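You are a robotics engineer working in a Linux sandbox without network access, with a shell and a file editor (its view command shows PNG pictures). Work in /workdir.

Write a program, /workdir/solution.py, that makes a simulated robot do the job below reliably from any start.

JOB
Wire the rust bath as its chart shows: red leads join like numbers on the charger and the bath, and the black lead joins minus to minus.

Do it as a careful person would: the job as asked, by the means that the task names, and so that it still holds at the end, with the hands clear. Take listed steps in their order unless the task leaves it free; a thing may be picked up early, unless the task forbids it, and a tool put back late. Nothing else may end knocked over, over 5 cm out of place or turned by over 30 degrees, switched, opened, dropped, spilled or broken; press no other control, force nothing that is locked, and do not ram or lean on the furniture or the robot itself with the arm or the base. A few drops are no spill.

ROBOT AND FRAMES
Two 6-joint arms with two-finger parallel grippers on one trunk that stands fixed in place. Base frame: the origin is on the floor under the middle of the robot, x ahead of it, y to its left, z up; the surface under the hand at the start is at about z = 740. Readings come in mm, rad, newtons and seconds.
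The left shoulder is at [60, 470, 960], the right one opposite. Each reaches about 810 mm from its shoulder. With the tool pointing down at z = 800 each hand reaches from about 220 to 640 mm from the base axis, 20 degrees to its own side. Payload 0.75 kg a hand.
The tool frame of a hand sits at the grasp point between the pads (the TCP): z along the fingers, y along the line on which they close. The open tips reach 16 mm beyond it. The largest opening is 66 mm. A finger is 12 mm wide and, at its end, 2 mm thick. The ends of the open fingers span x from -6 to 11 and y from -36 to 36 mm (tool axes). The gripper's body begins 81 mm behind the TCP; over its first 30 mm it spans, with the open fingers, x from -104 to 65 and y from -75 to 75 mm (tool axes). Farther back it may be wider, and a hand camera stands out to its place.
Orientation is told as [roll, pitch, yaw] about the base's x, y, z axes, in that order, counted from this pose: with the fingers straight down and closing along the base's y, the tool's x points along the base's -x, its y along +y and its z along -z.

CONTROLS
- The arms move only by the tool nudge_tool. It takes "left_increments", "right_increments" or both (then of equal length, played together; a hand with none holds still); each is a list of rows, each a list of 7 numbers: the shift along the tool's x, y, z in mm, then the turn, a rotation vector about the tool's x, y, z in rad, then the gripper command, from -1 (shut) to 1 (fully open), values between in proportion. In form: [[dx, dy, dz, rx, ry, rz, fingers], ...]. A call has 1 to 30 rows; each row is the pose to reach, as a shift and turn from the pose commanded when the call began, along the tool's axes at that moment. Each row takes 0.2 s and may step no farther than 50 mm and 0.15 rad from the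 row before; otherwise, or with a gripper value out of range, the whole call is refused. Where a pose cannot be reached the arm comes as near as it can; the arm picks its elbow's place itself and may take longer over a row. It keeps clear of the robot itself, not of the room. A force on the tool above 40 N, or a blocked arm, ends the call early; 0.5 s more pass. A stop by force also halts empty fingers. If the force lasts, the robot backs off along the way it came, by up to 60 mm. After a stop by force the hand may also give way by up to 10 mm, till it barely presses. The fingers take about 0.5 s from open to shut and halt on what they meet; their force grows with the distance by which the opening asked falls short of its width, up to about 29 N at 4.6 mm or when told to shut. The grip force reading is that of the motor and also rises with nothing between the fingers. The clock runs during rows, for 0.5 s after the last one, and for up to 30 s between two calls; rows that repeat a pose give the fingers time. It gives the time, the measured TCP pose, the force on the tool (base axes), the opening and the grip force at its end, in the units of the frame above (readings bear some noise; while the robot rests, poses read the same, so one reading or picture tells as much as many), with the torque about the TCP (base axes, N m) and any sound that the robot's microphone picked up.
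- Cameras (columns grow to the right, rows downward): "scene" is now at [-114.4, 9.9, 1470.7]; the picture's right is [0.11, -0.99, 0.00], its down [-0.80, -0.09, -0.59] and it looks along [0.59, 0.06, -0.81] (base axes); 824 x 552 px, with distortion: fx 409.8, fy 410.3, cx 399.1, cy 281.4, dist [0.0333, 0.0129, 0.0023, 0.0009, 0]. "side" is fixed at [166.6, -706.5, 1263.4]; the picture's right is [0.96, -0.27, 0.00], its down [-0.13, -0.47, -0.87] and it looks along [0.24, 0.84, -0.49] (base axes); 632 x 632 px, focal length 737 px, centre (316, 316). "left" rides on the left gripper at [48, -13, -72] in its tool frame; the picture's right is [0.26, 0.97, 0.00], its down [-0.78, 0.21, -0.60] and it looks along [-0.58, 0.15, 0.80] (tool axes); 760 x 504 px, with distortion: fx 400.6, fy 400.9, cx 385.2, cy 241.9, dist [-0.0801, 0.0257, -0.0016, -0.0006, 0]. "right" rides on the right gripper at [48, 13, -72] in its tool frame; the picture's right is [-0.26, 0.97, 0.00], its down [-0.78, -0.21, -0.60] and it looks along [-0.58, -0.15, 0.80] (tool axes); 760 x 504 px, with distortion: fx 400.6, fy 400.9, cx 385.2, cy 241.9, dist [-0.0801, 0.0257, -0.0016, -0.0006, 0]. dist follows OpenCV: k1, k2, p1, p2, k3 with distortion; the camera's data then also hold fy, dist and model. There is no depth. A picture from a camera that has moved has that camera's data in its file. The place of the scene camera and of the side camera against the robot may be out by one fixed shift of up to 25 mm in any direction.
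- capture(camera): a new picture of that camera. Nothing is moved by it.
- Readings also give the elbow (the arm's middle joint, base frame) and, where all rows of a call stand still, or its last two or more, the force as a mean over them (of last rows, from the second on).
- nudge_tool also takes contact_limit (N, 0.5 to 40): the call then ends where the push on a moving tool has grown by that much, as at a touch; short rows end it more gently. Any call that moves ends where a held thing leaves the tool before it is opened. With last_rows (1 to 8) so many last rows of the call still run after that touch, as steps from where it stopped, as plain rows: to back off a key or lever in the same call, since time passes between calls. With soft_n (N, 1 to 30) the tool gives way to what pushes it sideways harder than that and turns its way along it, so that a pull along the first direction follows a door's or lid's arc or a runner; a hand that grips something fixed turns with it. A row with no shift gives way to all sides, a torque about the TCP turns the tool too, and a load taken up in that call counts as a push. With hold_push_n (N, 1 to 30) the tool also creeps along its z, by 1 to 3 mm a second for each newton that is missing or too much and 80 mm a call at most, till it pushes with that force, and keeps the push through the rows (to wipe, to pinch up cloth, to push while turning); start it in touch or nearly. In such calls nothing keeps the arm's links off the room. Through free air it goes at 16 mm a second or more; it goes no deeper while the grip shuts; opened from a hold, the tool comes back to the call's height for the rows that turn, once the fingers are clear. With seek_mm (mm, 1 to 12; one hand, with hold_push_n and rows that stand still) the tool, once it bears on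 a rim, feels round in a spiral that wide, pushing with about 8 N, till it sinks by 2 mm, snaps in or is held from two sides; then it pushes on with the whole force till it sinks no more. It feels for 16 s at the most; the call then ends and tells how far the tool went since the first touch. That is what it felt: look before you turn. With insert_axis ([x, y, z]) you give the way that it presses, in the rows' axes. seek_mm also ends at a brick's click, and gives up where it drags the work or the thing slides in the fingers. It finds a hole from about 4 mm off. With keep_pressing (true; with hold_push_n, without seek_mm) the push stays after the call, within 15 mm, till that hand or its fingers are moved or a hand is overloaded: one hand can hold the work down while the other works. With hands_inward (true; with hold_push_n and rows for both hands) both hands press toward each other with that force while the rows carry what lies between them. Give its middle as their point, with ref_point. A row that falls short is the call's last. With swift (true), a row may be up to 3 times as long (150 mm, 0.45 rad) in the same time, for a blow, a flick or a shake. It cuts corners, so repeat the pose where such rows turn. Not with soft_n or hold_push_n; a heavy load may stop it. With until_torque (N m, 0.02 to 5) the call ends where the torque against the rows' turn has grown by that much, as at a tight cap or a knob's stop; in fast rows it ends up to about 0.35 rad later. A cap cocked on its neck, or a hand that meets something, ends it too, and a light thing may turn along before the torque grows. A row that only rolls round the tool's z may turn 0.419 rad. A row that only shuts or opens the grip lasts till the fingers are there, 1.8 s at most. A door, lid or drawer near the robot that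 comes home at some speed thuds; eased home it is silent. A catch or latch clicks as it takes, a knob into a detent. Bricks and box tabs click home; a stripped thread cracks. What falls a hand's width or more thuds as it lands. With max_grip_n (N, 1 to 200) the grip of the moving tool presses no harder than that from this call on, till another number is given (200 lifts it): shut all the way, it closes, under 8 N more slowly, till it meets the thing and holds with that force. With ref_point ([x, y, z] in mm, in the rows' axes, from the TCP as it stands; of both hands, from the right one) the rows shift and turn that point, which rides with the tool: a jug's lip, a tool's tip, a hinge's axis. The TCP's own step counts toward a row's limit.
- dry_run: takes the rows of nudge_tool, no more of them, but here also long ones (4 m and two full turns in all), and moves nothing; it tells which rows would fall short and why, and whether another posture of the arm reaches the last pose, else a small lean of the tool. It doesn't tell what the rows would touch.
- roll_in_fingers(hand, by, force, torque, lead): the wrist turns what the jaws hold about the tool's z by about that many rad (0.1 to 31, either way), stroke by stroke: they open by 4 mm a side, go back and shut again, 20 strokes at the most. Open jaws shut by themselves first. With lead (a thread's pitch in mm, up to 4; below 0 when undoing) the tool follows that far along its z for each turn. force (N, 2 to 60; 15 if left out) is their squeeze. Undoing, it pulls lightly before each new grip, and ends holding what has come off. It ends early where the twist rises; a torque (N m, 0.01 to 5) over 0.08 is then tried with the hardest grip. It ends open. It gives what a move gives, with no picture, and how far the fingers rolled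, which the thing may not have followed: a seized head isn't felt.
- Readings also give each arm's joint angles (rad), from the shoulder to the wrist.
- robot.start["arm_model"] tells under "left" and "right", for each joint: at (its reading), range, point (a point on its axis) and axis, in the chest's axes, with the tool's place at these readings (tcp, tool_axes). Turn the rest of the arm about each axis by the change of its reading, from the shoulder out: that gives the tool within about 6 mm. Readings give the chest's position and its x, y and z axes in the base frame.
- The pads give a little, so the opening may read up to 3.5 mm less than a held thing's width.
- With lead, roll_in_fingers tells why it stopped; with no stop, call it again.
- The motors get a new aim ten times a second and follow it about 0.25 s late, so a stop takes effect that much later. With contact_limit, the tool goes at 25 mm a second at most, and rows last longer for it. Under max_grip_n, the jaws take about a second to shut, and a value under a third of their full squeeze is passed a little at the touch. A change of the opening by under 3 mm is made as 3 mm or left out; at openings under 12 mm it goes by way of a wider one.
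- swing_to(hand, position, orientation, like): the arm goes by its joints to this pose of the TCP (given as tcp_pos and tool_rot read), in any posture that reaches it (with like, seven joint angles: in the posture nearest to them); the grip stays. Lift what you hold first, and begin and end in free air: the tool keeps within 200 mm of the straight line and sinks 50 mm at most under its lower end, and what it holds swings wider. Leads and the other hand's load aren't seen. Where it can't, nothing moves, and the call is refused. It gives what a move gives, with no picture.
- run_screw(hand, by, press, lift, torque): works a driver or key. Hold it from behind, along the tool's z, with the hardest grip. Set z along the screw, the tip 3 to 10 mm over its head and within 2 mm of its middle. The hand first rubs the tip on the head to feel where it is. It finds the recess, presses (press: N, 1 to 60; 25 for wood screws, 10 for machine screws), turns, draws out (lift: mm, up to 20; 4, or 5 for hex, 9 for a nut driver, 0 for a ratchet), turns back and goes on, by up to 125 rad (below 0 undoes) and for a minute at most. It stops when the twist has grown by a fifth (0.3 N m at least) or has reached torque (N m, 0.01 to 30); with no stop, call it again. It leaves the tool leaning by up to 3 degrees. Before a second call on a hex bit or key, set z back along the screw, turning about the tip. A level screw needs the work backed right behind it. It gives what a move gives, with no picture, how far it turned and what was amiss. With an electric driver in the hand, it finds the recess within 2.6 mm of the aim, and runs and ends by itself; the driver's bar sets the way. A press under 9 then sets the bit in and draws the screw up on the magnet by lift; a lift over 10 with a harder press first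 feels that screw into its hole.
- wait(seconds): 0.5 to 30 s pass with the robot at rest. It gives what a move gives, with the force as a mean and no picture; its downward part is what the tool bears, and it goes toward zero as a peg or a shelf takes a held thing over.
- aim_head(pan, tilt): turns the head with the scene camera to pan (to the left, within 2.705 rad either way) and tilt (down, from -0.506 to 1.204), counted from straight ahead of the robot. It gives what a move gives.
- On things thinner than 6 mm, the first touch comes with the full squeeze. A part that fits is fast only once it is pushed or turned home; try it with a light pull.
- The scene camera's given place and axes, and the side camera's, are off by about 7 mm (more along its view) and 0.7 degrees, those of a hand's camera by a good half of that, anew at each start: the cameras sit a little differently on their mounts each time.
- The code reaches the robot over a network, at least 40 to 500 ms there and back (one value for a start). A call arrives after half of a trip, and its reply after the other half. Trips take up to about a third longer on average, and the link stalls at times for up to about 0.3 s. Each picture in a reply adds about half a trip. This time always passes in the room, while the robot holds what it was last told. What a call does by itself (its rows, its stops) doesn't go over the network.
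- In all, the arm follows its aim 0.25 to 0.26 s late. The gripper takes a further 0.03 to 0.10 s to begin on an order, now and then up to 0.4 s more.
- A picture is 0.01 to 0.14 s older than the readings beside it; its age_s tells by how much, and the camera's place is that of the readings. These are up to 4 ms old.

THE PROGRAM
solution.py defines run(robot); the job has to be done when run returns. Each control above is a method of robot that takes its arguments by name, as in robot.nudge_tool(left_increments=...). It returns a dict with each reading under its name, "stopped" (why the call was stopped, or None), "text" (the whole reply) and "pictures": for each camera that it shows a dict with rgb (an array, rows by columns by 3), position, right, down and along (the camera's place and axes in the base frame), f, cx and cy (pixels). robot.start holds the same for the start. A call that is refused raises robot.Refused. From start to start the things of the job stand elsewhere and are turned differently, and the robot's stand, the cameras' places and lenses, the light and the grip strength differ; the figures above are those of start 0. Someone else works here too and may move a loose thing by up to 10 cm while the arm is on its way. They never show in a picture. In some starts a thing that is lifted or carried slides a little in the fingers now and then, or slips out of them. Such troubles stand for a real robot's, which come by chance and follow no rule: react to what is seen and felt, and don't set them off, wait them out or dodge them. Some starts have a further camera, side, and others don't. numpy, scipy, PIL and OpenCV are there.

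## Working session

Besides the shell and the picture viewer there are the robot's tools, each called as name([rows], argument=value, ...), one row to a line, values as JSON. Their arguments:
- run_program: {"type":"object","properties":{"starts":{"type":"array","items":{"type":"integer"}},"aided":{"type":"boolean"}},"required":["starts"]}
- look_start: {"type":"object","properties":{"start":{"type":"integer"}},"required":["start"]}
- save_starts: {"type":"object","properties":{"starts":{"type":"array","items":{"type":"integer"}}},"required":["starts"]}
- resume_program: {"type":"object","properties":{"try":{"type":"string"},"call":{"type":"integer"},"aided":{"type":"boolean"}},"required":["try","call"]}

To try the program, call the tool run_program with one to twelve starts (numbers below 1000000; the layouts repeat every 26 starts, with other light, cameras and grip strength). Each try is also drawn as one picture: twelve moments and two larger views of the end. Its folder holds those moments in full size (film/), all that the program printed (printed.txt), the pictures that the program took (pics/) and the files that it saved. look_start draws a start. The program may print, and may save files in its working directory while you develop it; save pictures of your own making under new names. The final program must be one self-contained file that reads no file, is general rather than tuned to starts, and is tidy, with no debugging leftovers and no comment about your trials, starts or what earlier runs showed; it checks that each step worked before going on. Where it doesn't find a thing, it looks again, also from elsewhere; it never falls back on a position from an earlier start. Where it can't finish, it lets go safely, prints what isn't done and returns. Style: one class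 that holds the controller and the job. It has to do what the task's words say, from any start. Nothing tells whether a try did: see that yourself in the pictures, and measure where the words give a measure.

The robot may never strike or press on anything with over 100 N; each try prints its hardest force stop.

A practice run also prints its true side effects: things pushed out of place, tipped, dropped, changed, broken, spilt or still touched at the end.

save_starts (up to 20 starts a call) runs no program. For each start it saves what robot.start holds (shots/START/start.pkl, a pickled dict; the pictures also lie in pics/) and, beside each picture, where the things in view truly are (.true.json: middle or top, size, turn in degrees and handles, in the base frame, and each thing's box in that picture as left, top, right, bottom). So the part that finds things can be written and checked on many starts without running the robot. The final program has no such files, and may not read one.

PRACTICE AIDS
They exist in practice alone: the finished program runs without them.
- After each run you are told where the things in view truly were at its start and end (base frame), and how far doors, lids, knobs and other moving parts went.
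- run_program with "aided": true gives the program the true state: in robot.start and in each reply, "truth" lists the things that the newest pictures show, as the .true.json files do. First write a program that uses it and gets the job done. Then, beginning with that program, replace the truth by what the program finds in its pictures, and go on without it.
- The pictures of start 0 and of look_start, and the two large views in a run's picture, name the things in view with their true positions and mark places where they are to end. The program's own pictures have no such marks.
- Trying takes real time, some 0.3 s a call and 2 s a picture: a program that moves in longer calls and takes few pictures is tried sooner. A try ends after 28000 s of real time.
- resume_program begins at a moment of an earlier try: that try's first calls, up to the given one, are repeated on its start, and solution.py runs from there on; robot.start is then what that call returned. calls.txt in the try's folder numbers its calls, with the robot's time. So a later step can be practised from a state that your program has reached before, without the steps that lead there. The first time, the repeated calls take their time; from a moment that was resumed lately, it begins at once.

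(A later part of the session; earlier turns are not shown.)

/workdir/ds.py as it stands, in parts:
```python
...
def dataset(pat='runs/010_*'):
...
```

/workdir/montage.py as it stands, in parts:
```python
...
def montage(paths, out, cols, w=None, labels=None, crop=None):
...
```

View /workdir/v/a.png

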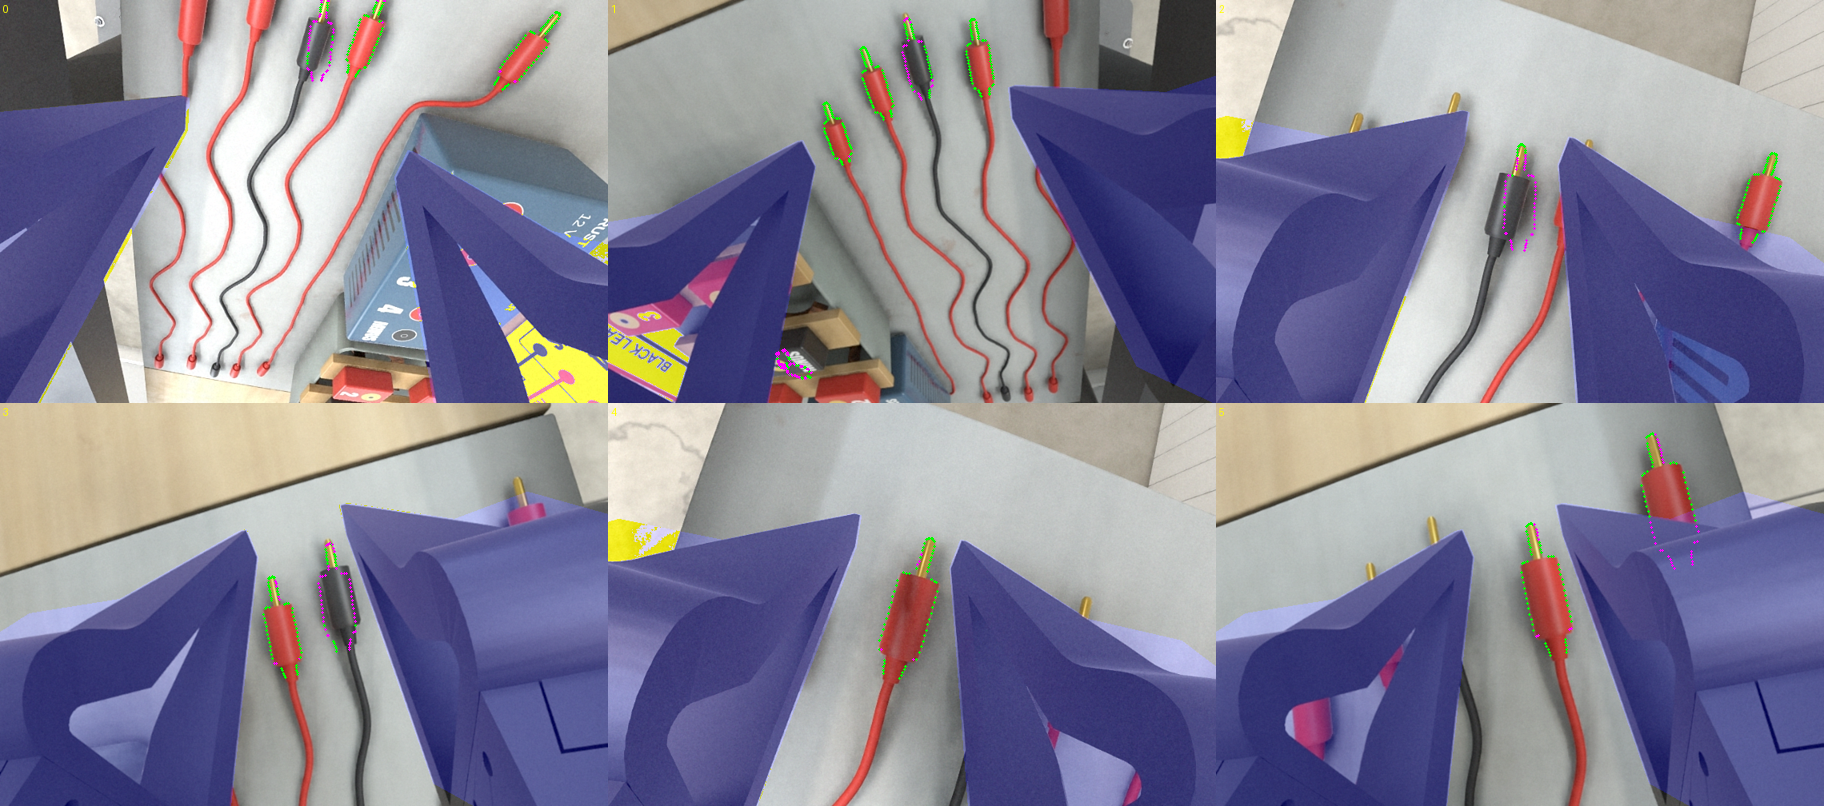

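```bash
cd /workdir && ls && cat vis.py
```

```text
an1.py
base.py
cal_f.py
camlib.py
dbg.py
ds.py
e1.py
e2.py
e3.py
e4.py
e5.py
e6.py
e7.py
montage.py
mounts.pkl
pics
prep.py
runs
shots
showrun.py
solution.py
start0
t1.py
v
vis.py
from types import SimpleNamespace as Bag
import cv2
import numpy as np
from scipy.spatial.transform import Rotation

UP = np.array([0., 0., 1.])
RED, GOLD, DARK, GREEN, BLUE, WHITE = range(6)


def unit(v):
    v = np.asarray(v, float)
    return v / np.maximum(np.linalg.norm(v, axis=-1, keepdims=True), 1e-9)


def turn(v):
    return Rotation.from_rotvec(v).as_matrix()


def turn_of(R):
    return Rotation.from_matrix(R).as_rotvec()


def ramp(v, low, high):
    return np.clip((v - low) / (high - low), 0, 1)


def make_view(pic):
    """A picture with its camera, its edge channels and its colour classes."""
    u, _, vt = np.linalg.svd(np.stack([pic["right"], pic["down"], pic["along"]], 1))
    r, g, b = cv2.split(cv2.GaussianBlur(pic["rgb"].astype(np.float32), (0, 0), 0.6))
    grey = (r + g + b) / 3
    bright = np.percentile(grey, 85)
    red = ramp((r - np.maximum(g, b)) / (r + 30), 0.24, 0.42)
    gold = ramp((g - b) / (g + 30), 0.27, 0.40) * (1 - red)
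    blue = ramp((b - r) / (b + 30), 0.08, 0.22)
    pale = 1 - np.maximum(np.maximum(red, gold), blue)
    return Bag(rgb=pic["rgb"], p=np.array(pic["position"], float), R=u @ vt,
               f=np.array([pic["f"], pic.get("fy", pic["f"])]), c=np.array([pic["cx"], pic["cy"]]),
               dist=np.array(pic.get("dist", np.zeros(5)), float),
               edge=np.stack([r - g, 1.5 * (g - b), -grey, g, 1.5 * (b - r), np.minimum(g, r)]),
               paint=np.stack([red, gold, ramp(grey / bright, 0.58, 0.42) * pale, 0 * red, blue,
                               ramp(grey / bright, 0.75, 0.95) * pale]))


def project(view, points):
    q = (np.asarray(points, float) - view.p) @ view.R
    depth = np.maximum(q[..., 2], 1e-3)
    x, y = np.clip(q[..., 0] / depth, -2, 2), np.clip(q[..., 1] / depth, -2, 2)
    k1, k2, p1, p2, k3 = view.dist
    r2 = x * x + y * y
    k = 1 + r2 * (k1 + r2 * (k2 + r2 * k3))
    return view.c + view.f * np.stack([x * k + 2 * p1 * x * y + p2 * (r2 + 2 * x * x),
                                       y * k + p1 * (r2 + 2 * y * y) + 2 * p2 * x * y], -1)


def rays(view, pixels):
    K = np.array([[view.f[0], 0, view.c[0]], [0, view.f[1], view.c[1]], [0, 0, 1]])
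    n = cv2.undistortPoints(np.asarray(pixels, float).reshape(-1, 1, 2), K, view.dist)[:, 0]
    return np.c_[n, np.ones(len(n))] @ view.R.T


def on_level(view, pixels, z):
    r = rays(view, pixels)
    return view.p + r * (z - view.p[2]) / np.minimum(r[:, 2:], -1e-3)


def inside(view, px, rim=1):
    h, w = view.rgb.shape[:2]
    return (px[..., 0] >= rim) & (px[..., 0] < w - 1 - rim) & (px[..., 1] >= rim) & (px[..., 1] < h - 1 - rim)


def sample(stack, layer, px):
    x = np.clip(px[..., 0], 0, stack.shape[2] - 1.001)
    y = np.clip(px[..., 1], 0, stack.shape[1] - 1.001)
    i, j = y.astype(int), x.astype(int)
    x, y = x - j, y - i
    return ((stack[layer, i, j] * (1 - x) + stack[layer, i, j + 1] * x) * (1 - y)
            + (stack[layer, i + 1, j] * (1 - x) + stack[layer, i + 1, j + 1] * x) * y)


def find_edges(view, outline, reach):
    """For each outline point, the nearest place along its normal where its channel falls."""
    points, along, layer = outline[:, :3], outline[:, 3:6], outline[:, 6].astype(int)
    px = project(view, points)
    t = unit(project(view, points + 0.05 * along) - px)
    normal = np.stack([-t[:, 1], t[:, 0]], 1)
    steps = np.arange(-reach - 1.5, reach + 1.6, 0.5)
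    line = px[:, None] + normal[:, None] * steps[:, None]
    profile = sum(sample(view.edge, layer[:, None], line + k * t[:, None]) for k in (-1, 0, 1)) / 3
    fall = profile[:, :-4] - profile[:, 4:]
    steps = steps[2:-2]
    peak = (fall[:, 1:-1] >= fall[:, :-2]) & (fall[:, 1:-1] >= fall[:, 2:]) & inside(view, line[:, 3:-3], 2)
    merit = np.where(peak, np.sqrt(np.maximum(fall[:, 1:-1], 0)) * (1 - 0.4 * (steps[1:-1] / reach) ** 2), 0)
    k, n = merit.argmax(1) + 1, np.arange(len(px))
    a, b, c = fall[n, k - 1], fall[n, k], fall[n, k + 1]
    offset = steps[k] + 0.25 * np.clip((a - c) / np.minimum(a - 2 * b + c, -1e-6), -1, 1)
    return px + normal * offset[:, None], normal, ramp(b, 8, 28) * (merit.max(1) > 0)


def fit_outline(view, outline_of, spread, reaches, start=None):
    """Fits the parameters of an outline to the picture; spread is their prior deviation about zero."""
    spread = np.asarray(spread, float)
    x = np.zeros(len(spread)) if start is None else np.array(start, float)
    for reach in reaches:
        outline = outline_of(x)
        found, normal, trust = find_edges(view, outline, reach)
        px = project(view, outline[:, :3])
        miss = ((found - px) * normal).sum(1)
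        J = np.stack([((project(view, outline_of(x + d)[:, :3]) - px) * normal).sum(1) * 100
                      for d in np.diag(spread / 100)], 1)
        step = np.zeros(len(x))
        for scale in (reach / 2, reach / 3, reach / 4, reach / 5):
            w = trust / (1 + ((miss - J @ step) / max(scale, 0.6)) ** 2) ** 2
            info = J.T @ (J * w[:, None]) + np.eye(len(x))
            step = np.linalg.solve(info, J.T @ (w * miss) - x / spread)
        x = x + step * spread
    left = miss - J @ step
    return Bag(x=x, good=trust * (np.abs(left) < 1.3), shown=inside(view, px, 3), px=px, miss=left, found=found,
               cov=np.linalg.inv(info) * np.outer(spread, spread))


def polyline(corners, layer, pitch):
    """Outline rows (point, direction, channel) along straight pieces; the inside lies to the left."""
    rows = []
    for a, b in zip(corners[:-1], corners[1:]):
        a, b = np.asarray(a, float), np.asarray(b, float)
        n = max(1, int(np.linalg.norm(b - a) / pitch))
        at = a + (b - a) * (np.arange(n)[:, None] + 0.5) / n
        rows.append(np.c_[at, np.tile(unit(b - a), (n, 1)), np.full(n, layer)])
    return np.vstack(rows)


def circle(x, y, radius, layer, n):
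    a = np.arange(n) * 2 * np.pi / n
    return np.c_[x + radius * np.cos(a), y + radius * np.sin(a), 0 * a, -np.sin(a), np.cos(a), 0 * a, np.full(n, layer)]


def placed(outline, p, R):
    return np.c_[outline[:, :3] @ R.T + p, outline[:, 3:6] @ R.T, outline[:, 6]]


def strip(a, b, n, layer):
    a, b = np.asarray(a, float), np.asarray(b, float)
    at = a + (b - a) * (np.arange(n)[:, None] + 0.5) / n
    return np.c_[at, np.tile(unit(b - a), (n, 1)), np.full(n, layer)]


def finger_outline(width):
    """The edges of both fingers that the hand's camera sees, in tool axes."""
    parts = []
    for side in (1, -1):
        at = np.array([(14.3, 15.1, -15), (8.5, 2.5, 14), (8, 0, 15), (-1.3, 0, 15), (-2, 0.1, 14), (-14.2, 3.5, -20)])
        at = (at + [0, width / 2, 0]) * [1, side, 1]
        part = np.vstack([strip(at[0], at[1], 14, DARK), strip(at[2], at[3], 5, DARK), strip(at[4], at[5], 14, DARK)])
        part[:, 3:6] *= side
        parts.append(part)
    return np.vstack(parts)


def finger_mask(view, p, R, width):
    mask = np.zeros(view.rgb.shape[:2], np.uint8)
    tip = [(8.3, 0, 15), (8.3, 2, 15), (-1.6, 0, 15), (-25, 6.5, -50), (16, 19, -24), (14.3, 3, -15), (23, 6, -45), (0, 22, -50)]
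    root = [(16, 19, -24), (25, 23, -38), (27, 23, -50), (23, 6, -45), (-25, 6.5, -50), (-25, 25, -65), (20, 40, -62), (20, 4, -62)]
    for side in (1, -1):
        for part in (tip, root):
            px = project(view, p + ((np.array(part) + [0, width / 2, 0]) * [1, side, 1]) @ R.T)
            cv2.fillConvexPoly(mask, cv2.convexHull(px.round().astype(np.int32)), 1)
    return cv2.dilate(mask, np.ones((3, 3), np.uint8)).astype(bool)


PLUG = np.array([14., 7.5, 2., 30., 4.5, 3., -24.])


def plug_outline(eye, centre, axis, colour, m=None):
    """The silhouette of a banana plug seen from eye; centre is the middle of its body, axis points to the pin."""
    half, body, pin, tip, wide, narrow, tail = PLUG if m is None else m
    across = unit(np.cross(centre - eye, axis))
    away = np.cross(axis, across)
    range_ = (centre - eye) @ away
    parts = []
    for s0, r0, s1, r1, n, layer in ((1.5 - half, body, half - 1.5, body, 12, colour), (half + 3, pin, tip - 2, pin, 8, GOLD),
                                     (tail + 1, narrow, -half - 3, 0.7 * wide + 0.3 * narrow, 5, colour)):
        for side in (1, -1):
            lean = r0 / range_
            out = side * across * np.sqrt(1 - lean ** 2) - away * lean
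            ends = [centre + s0 * axis + r0 * out, centre + s1 * axis + r1 * out]
            parts.append(strip(*ends[::side], n, layer))
    for s, r, end, angles, layer in ((half, body, 1, (-.95, -.75, -.55, .55, .75, .95), colour), (-half, body, -1, (-1.1, -.9, .9, 1.1), colour)):
        a = np.array(angles)[:, None]
        rim = away * -np.sign((centre + s * axis - eye) @ axis) * end
        at = centre + s * axis + r * (np.sin(a) * across + np.cos(a) * rim)
        parts.append(np.c_[at, -end * (np.cos(a) * across - np.sin(a) * rim), np.full(len(a), layer)])
    a = np.linspace(-0.9, 0.9, 7)[:, None]
    ball = centre + (tip - pin) * axis
    ahead = np.cross(across, unit(ball - eye))
    parts.append(np.c_[ball + pin * (np.sin(a) * across + np.cos(a) * ahead), np.sin(a) * ahead - np.cos(a) * across, np.full(7, GOLD)])
    return np.vstack(parts)


def plug_score(view, centres, axes, colour):
    """How well plugs at these poses agree with the colours of the picture, from 0 to 1."""
    across = unit(np.cross(centres - view.p, axes))
    groups = (([(s, t) for s in (-11, -5, 0, 5, 11) for t in (-4.5, 0, 4.5)] + [(-19, 0), (-22, 0)], colour, 1),
              ([(21, 0), (24, 0), (27, 0)], GOLD, 1),
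              ([(s, t) for s in (-9, 0, 9) for t in (-11, 11)], colour, 0),
              ([(20, -6), (20, 6), (26, -6), (26, 6), (-21, -8), (-21, 8)], colour, 0),
              ([(24, -6), (24, 6), (36, 0)], GOLD, 0))
    score = 1.0
    for spots, layer, wanted in groups:
        s, t = np.array(spots, float).T
        px = project(view, centres[:, None] + s[:, None] * axes[:, None] + t[:, None] * across[:, None])
        seen = inside(view, px) * (1 - sample(view.hidden[None], 0, px))
        match = 1 - np.abs(sample(view.paint, layer, px) - wanted)
        score = score * ((match * seen).sum(1) + (0.2 if wanted else 0.8) * (1 - seen).sum(1)) / len(s)
    return score


def lying_plugs(view, z=747.5, least=0.3):
    """The plugs that lie level at height z."""
    plugs = []
    for colour in (RED, DARK):
        depth = cv2.distanceTransform(((view.paint[colour] > 0.5) & ~view.hidden).astype(np.uint8), cv2.DIST_L2, 5)
        rows, columns = np.nonzero((depth >= cv2.dilate(depth, np.ones((5, 5), np.uint8))) & (depth > 1.5))
        spots = on_level(view, np.c_[columns, rows], z) if len(rows) else np.zeros((0, 3))
        radius = depth[rows, columns] * ((spots - view.p) @ view.R[:, 2]) / view.f[0]
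        keep = (radius > 4) & (radius < 13) & (np.abs(spots[:, 0] - 450) < 330) & (np.abs(spots[:, 1]) < 650)
        tried = []
        for spot in spots[keep][np.argsort(-radius[keep])]:
            if any(np.linalg.norm(spot - t) < 8 for t in tried):
                continue
            tried.append(spot)
            yaw, ahead, aside = (g.ravel() for g in np.meshgrid(np.radians(np.arange(0, 360, 6)), np.arange(-9, 10, 3), (-1.5, 0, 1.5)))
            axes = np.c_[np.cos(yaw), np.sin(yaw), 0 * yaw]
            centres = spot + ahead[:, None] * axes + aside[:, None] * np.cross(UP, axes)
            score = plug_score(view, centres, axes, colour)
            best = score.argmax()
            if score[best] > least:
                plugs.append(Bag(p=centres[best], axis=axes[best], colour=colour, score=score[best]))
    plugs.sort(key=lambda plug: -plug.score)
    return [a for i, a in enumerate(plugs) if all(np.linalg.norm(a.p - b.p) > 13 for b in plugs[:i])]
```

```bash
cd /workdir && cat base.py dbg.py ds.py prep.py t1.py e7.py montage.py showrun.py camlib.py
```

```text
import time, pickle
import numpy as np
from scipy.spatial.transform import Rotation as Rot
R0=np.diag([-1.,1.,-1.])
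def rv(v): return Rot.from_rotvec(v).as_matrix()
def lg(R): return Rot.from_matrix(R).as_rotvec()
def rot_of(rpy): return Rot.from_euler('xyz',rpy).as_matrix()@R0
def rpy_of(R): return Rot.from_matrix(R@R0).as_euler('xyz')
def unit(v): v=np.asarray(v,float); return v/np.linalg.norm(v)
def frame(z,x):
    z=unit(z); x=unit(np.asarray(x,float)-z*np.dot(x,z)); return np.stack([x,np.cross(z,x),z],1)
class B:
    def __init__(s,robot):
        s.r=robot; s.last=robot.start; s.g={'left':1.,'right':1.}
    def pose(s,h): return np.array(s.last[h+'_tcp_pos']),rot_of(s.last[h+'_tool_rot'])
    def call(s,name,**k):
        t=time.time(); r=getattr(s.r,name)(**k)
        if 'left_tcp_pos' in r: s.last=r
        return r
    def rows(s,h,p,R,step=30,rstep=0.12,hold=2,g=None):
        p0,Rm=s.pose(h)
        d=Rm.T@(np.asarray(p)-p0); w=lg(Rm.T@R)
        n=int(max(1,np.ceil(np.linalg.norm(d)/step),np.ceil(np.linalg.norm(w)/rstep)))
        if g is not None: s.g[h]=g
        return [[*map(float,d*min(1,(i+1)/n)),*map(float,w*min(1,(i+1)/n)),s.g[h]] for i in range(n+hold)]
    def move(s,h,p,R,step=30,rstep=0.12,hold=0,g=None,**k):
        rows=s.rows(h,p,R,step,rstep,hold,g)
        r=s.call('nudge_tool',**{h+'_increments':rows[:30]},**k)
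        q,Q=s.pose(h)
        print('mv',h,'t',r['time_s'],'err',np.round(q-p,1),np.round(np.degrees(lg(Q@R.T)),1),'F',r[h+'_force'],'w',r[h+'_grip_width'],r[h+'_grip_force'],'stop',r['stopped'],list(r.get('pictures',{})))
        return r
    def shot(s,c):
        r=s.r.capture(camera=c)
        if 'truth' in r: s.truth=r['truth']
        return r
    def near(s,p,d=60):
        for t in s.truth:
            if 'plug' in t['name'] and np.linalg.norm(np.array(t['centre'])-p)<d: print('   truth',t)
    def plug(s,h):
        s.shot(h); p=s.pose(h)[0]
        t=min([t for t in s.truth if 'plug' in t['name']],key=lambda t:np.linalg.norm(np.array(t['centre'])-p))
        print('   plug',t['centre'],'tilt',t['tilt'],'yaw',t['yaw'],'tcp',p)
        return np.array(t['centre'])
    def rep(s,h,r):
        print('  ',r['time_s'],r[h+'_tcp_pos'],r[h+'_tool_rot'],'F',r[h+'_force'],'w',r[h+'_grip_width'],'stop:',r['stopped'])
        for l in r['text'].split('\n'):
            if not l.startswith(('left','right','time','chest','head')): print('     |',l)
    def both(s,T,hold=2,g=None,step=35):
        rows={h:s.rows(h,*T[h],step=step,rstep=0.13,hold=0,g=g) for h in T}
        n=min(30-hold,max(len(r) for r in rows.values()))
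        k={}
        for h,r in rows.items():
            e=np.array(r[-1][:6])*min(1,n/len(r))
            k[h+'_increments']=[[*map(float,e*min(1,(i+1)/n)),s.g[h]] for i in range(n+hold)]
        s.call('nudge_tool',**k)
        print({h:np.round(s.pose(h)[0]-T[h][0]).tolist() for h in T},s.last['stopped'])
from vis import *
from PIL import Image, ImageDraw
def draw(view,fits,k=2,box=None,gamma=0.8):
    im=Image.fromarray((255*(view.rgb/255.)**gamma).astype(np.uint8))
    if box=='auto':
        px=np.vstack([f.px[f.shown] for f in fits]); lo=px.min(0)-25; hi=px.max(0)+25
        box=(int(lo[0]),int(lo[1]),int(hi[0]),int(hi[1]))
    box=box or (0,0,im.width,im.height)
    im=im.crop(box); im=im.resize((int(im.width*k),int(im.height*k)),Image.BICUBIC); d=ImageDraw.Draw(im)
    for f in fits:
        for p,g in zip(f.px,f.good):
            u=(p-box[:2]+0.5)*k-0.5
            d.ellipse([u[0]-1,u[1]-1,u[0]+1,u[1]+1],fill=(0,255,0) if g>0.4 else (255,0,255))
    return im
import pickle,glob,numpy as np
from PIL import Image
def dataset(pat='runs/010_*'):
    out=[]
    for d in sorted(glob.glob(pat)):
        D=pickle.load(open(d+'/data.pkl','rb'))
        fs=[f for f in sorted(glob.glob(d+'/pics/*.png')) if not f.split('/')[-1].startswith('000')]
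        assert len(fs)==len(D)
        for e,f in zip(D,fs):
            e['pic']['rgb']=np.array(Image.open(f).convert('RGB')); e['file']=f; e['start']=int(d.split('start')[1]); out.append(e)
    return out
from ds import *; from dbg import *; from base import rot_of; from montage import montage
import os
np.set_printoptions(precision=2,suppress=True,linewidth=200)
def nominal(h):
    s=1 if h=='left' else -1
    return np.array([48.45,-12.4*s,-72.8]),Rotation.from_matrix(np.array([[0.256*s,-0.7766,-0.5756],[0.9667,0.206*s,0.152*s],[0,-0.5954,0.8035]])).as_matrix()
def mounts(D):
    if os.path.exists('mounts.pkl'): return pickle.load(open('mounts.pkl','rb'))
    M={}
    for e in D:
        if e['tag'] not in('tilthigh','dev25'): continue
        h=e['cam']; v=make_view(e['pic']); v.p,v.R=p,R=nominal(h); o=finger_outline(e['read'][h+'_grip_width'])
        f=fit_outline(v,lambda x:placed(o,x[:3]+p-turn(x[3:])@p,turn(x[3:])),[4,4,4,.005,.005,.005],[40,30,20,10,5,3,2])
        Q=turn(f.x[3:]); m=(p-Q.T@f.x[:3],Q.T@R,f.good.mean())
        if m[2]>M.get((e['start'],h),(0,0,0))[2]: M[e['start'],h]=m
    pickle.dump(M,open('mounts.pkl','wb')); return M
def view_of(e,M):
    v=make_view(e['pic']); h=e['cam']; v.hidden=np.zeros(v.rgb.shape[:2],bool)
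    if h in('left','right'):
        p=np.array(e['read'][h+'_tcp_pos']); R=rot_of(e['read'][h+'_tool_rot']); m=M[e['start'],h]
        v.p,v.R=p+R@m[0],R@m[1]; v.tcp=(p,R); v.hidden=finger_mask(v,p,R,e['read'][h+'_grip_width'])
    return v
from prep import *
import time
D=dataset(); M=mounts(D); ims=[]
for e in D:
    if e['tag'] not in('survey','high','vert','tilthigh','tilt','tiltlow','r0'): continue
    v=view_of(e,M); t=time.time(); P=lying_plugs(v); t=time.time()-t
    T=np.array([x['centre'] for x in e['truth'] if 'plug' in x['name']])
    if e['start'] in (15,22) or e['tag']=='survey': print(e['start'],e['tag'],e['cam'],len(T),'%.1fs'%t,[(int(p.score*100),int(np.linalg.norm(T-p.p-3*p.axis,axis=1).min())) for p in P])
    if e['start']==15 and e['tag'] in('survey','high','tilt','tiltlow'):
        fs=[]
        for p in P:
            n=np.cross(UP,p.axis)
            fs.append(fit_outline(v,lambda x:plug_outline(v.p,p.p+x[:3],unit(p.axis+x[3]*n+x[4]*UP),p.colour),[3,3,8,.1,.05],[8,5,3,2]))
        v.rgb=v.rgb.copy(); v.rgb[v.hidden,2]+=60
        ims.append(draw(v,fs,k=.8))
montage(ims[1:],'v/a.png',3)
def run(robot):
    b=B(robot); D=[]; seen={}
    def shot(c,tag):
        r=b.shot(c); p=dict(r['pictures'][c]); p.pop('rgb')
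        D.append(dict(tag=tag,cam=c,pic=p,read={k:v for k,v in b.last.items() if k not in('pictures','text','truth')},truth=r['truth']))
        for t in r['truth']: seen[t['name'] if 'plug' not in t['name'] and 'lead' not in t['name'] else (t['name'],tuple(t['centre']))]=t
    def two(T,tag,g=None):
        b.both(T,g=g); b.both(T,hold=3)
        for h in T: shot(h,tag)
    up=np.array([0,0,1.]); SG={'left':1,'right':-1}
    b.both({h:([300,SG[h]*430,1030],R0) for h in SG})
    b.call('aim_head',pan=0.1,tilt=0.9); shot('scene','survey')
    P={h:sorted([np.array(t['centre']) for t in seen.values() if 'plug' in t['name'] and SG[h]*(t['centre'][1]-50)>0],key=lambda p:p[0]) for h in SG}
    a=np.radians(50)
    Rg={h:frame([0,SG[h]*np.cos(a),-np.sin(a)],[0,SG[h],0]) for h in SG}
    Rv={h:frame([0,0,-1],[0,SG[h],0]) for h in SG}
    two({h:(P[h][-3]+up*150,Rv[h]) for h in SG},'high',g=1)
    two({h:(P[h][-3]+up*60,Rv[h]) for h in SG},'vert',g=-0.1)
    two({h:(P[h][-3]+up*110,Rg[h]) for h in SG},'tilthigh',g=1)
    two({h:(P[h][-3]+up*70,Rg[h]) for h in SG},'tilt',g=-0.1)
    two({h:(P[h][-4]+up*35,Rg[h]) for h in SG},'tiltlow')
    two({h:(P[h][-3]+up*170,R0) for h in SG},'r0',g=1)
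    dev={k:np.array(seen[n]['centre'][:2]) for k,n in [('left','blue charger'),('right','grey rust bath')] if n in seen}
    if 'left' not in dev: dev['left']=dev['right']+[0,260]
    if 'right' not in dev: dev['right']=dev['left']-[0,260]
    C={'left':np.r_[dev['left'],820],'right':np.r_[dev['right'],846]}
    def Ri(ph,a): return frame([np.cos(ph)*np.sin(a),np.sin(ph)*np.sin(a),-np.cos(a)],-up)
    two({h:(C[h]+[-100,0,130],R0) for h in SG},'devhigh',g=1)
    two({h:(C[h]+[-70,0,100],Ri(0,np.radians(25))) for h in SG},'dev25',g=-0.58)
    two({h:(C[h]+[-75,0,85],Ri(0,a)) for h in SG},'devfar')
    two({'left':(C['left']+[-22,76,55],Ri(0,a)),'right':(C['right']+[-28,0,55],Ri(0,a))},'hover')
    two({'left':(C['left']+[-22,0,45],Ri(0,a)),'right':(C['right']+[43,-85,45],Ri(0,a))},'hover2')
    pickle.dump(D,open('data.pkl','wb'))
import sys
from PIL import Image, ImageDraw
def montage(paths, out, cols, w=None, labels=None, crop=None):
    ims=[Image.open(p).convert('RGB') if isinstance(p,str) else p for p in paths]
    if crop: ims=[i.crop(crop) for i in ims]
    if w: ims=[i.resize((w,int(i.height*w/i.width)),Image.LANCZOS) for i in ims]
    W=max(i.width for i in ims);H=max(i.height for i in ims)
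    rows=(len(ims)+cols-1)//cols
    M=Image.new('RGB',(W*cols,H*rows))
    for k,i in enumerate(ims):
        M.paste(i,((k%cols)*W,(k//cols)*H))
        ImageDraw.Draw(M).text(((k%cols)*W+3,(k//cols)*H+3),str(labels[k] if labels else k),fill=(255,255,0))
    M.save(out)
import sys,glob
from montage import *
d=sorted(glob.glob('runs/*'))[-1] if sys.argv[1]=='.' else glob.glob('runs/'+sys.argv[1]+'*')[0]
pat=sys.argv[2]; cols=int(sys.argv[3]); w=int(sys.argv[4])
f=[p for p in sorted(glob.glob(d+'/pics/*.png')) if not p.split('/')[-1].startswith('000') and any(x in p.split('/')[-1] for x in pat.split(','))]
if len(sys.argv)>5: f=eval('f['+sys.argv[5]+']')
montage(f,'v/a.png',cols,w=w,labels=[p.split('/')[-1] for p in f]); print(d,len(f))
import json,numpy as np,cv2
from PIL import Image
class Cam:
    def __init__(s,p):
        s.rgb=p.get('rgb'); s.c=np.array(p['position'],float)
        R=np.stack([p['right'],p['down'],p['along']],1).astype(float); U,_,V=np.linalg.svd(R); s.R=U@V
        s.K=np.array([[p['f'],0,p['cx']],[0,p.get('fy',p['f']),p['cy']],[0,0,1.]]); s.d=np.array(p.get('dist',[0]*5),float)
    def proj(s,P):
        P=(np.atleast_2d(P)-s.c)@s.R
        return cv2.projectPoints(P.astype(float),np.zeros(3),np.zeros(3),s.K,s.d)[0][:,0]
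    def ray(s,uv):
        n=cv2.undistortPointsIter(np.atleast_2d(uv).astype(float)[:,None],s.K,s.d,None,None,(3,30,1e-9))[:,0]
        return np.c_[n,np.ones(len(n))]@s.R.T
    def plane(s,uv,z):
        r=s.ray(uv); return s.c+r*((z-s.c[2])/r[:,2:])
    def top(s,x0,x1,y0,y1,z,k):
        xs=np.arange(x1,x0,-1/k); ys=np.arange(y1,y0,-1/k)
        X,Y=np.meshgrid(xs,ys,indexing='ij')
        uv=s.proj(np.c_[X.ravel(),Y.ravel(),np.full(X.size,z)]).reshape(*X.shape,2).astype(np.float32)
        return cv2.remap(s.rgb,uv[...,0],uv[...,1],cv2.INTER_CUBIC)
def load(path):
    p=json.load(open(path.replace('.png','')+'.json')); p['rgb']=np.array(Image.open(path.replace('.png','')+'.png').convert('RGB')); return Cam(p)
```

View /workdir/start0/pics/000_scene.png

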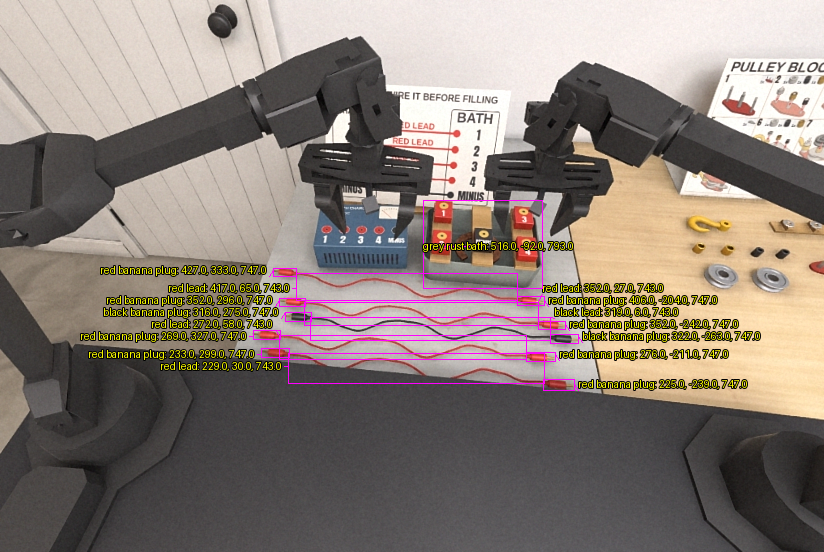

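```bash
cd /workdir && cat > t0.py <<'E'
from prep import *
D=dataset()
S=[e for e in D if e['tag']=='survey']
montage([Image.fromarray(e['pic']['rgb']) for e in S[:4]],'v/a.png',2,w=900,labels=[e['start'] for e in S],crop=(130,110,680,440))
H=[e for e in D if e['tag'] in('dev25','devfar','hover') and e['start']==15]
montage([Image.fromarray(e['pic']['rgb']) for e in H[0::2]+H[1::2]],'v/b.png',3,w=600,labels=[e['tag'] for e in H[0::2]+H[1::2]])
E
python3 t0.py
```

```text
(no output)
```

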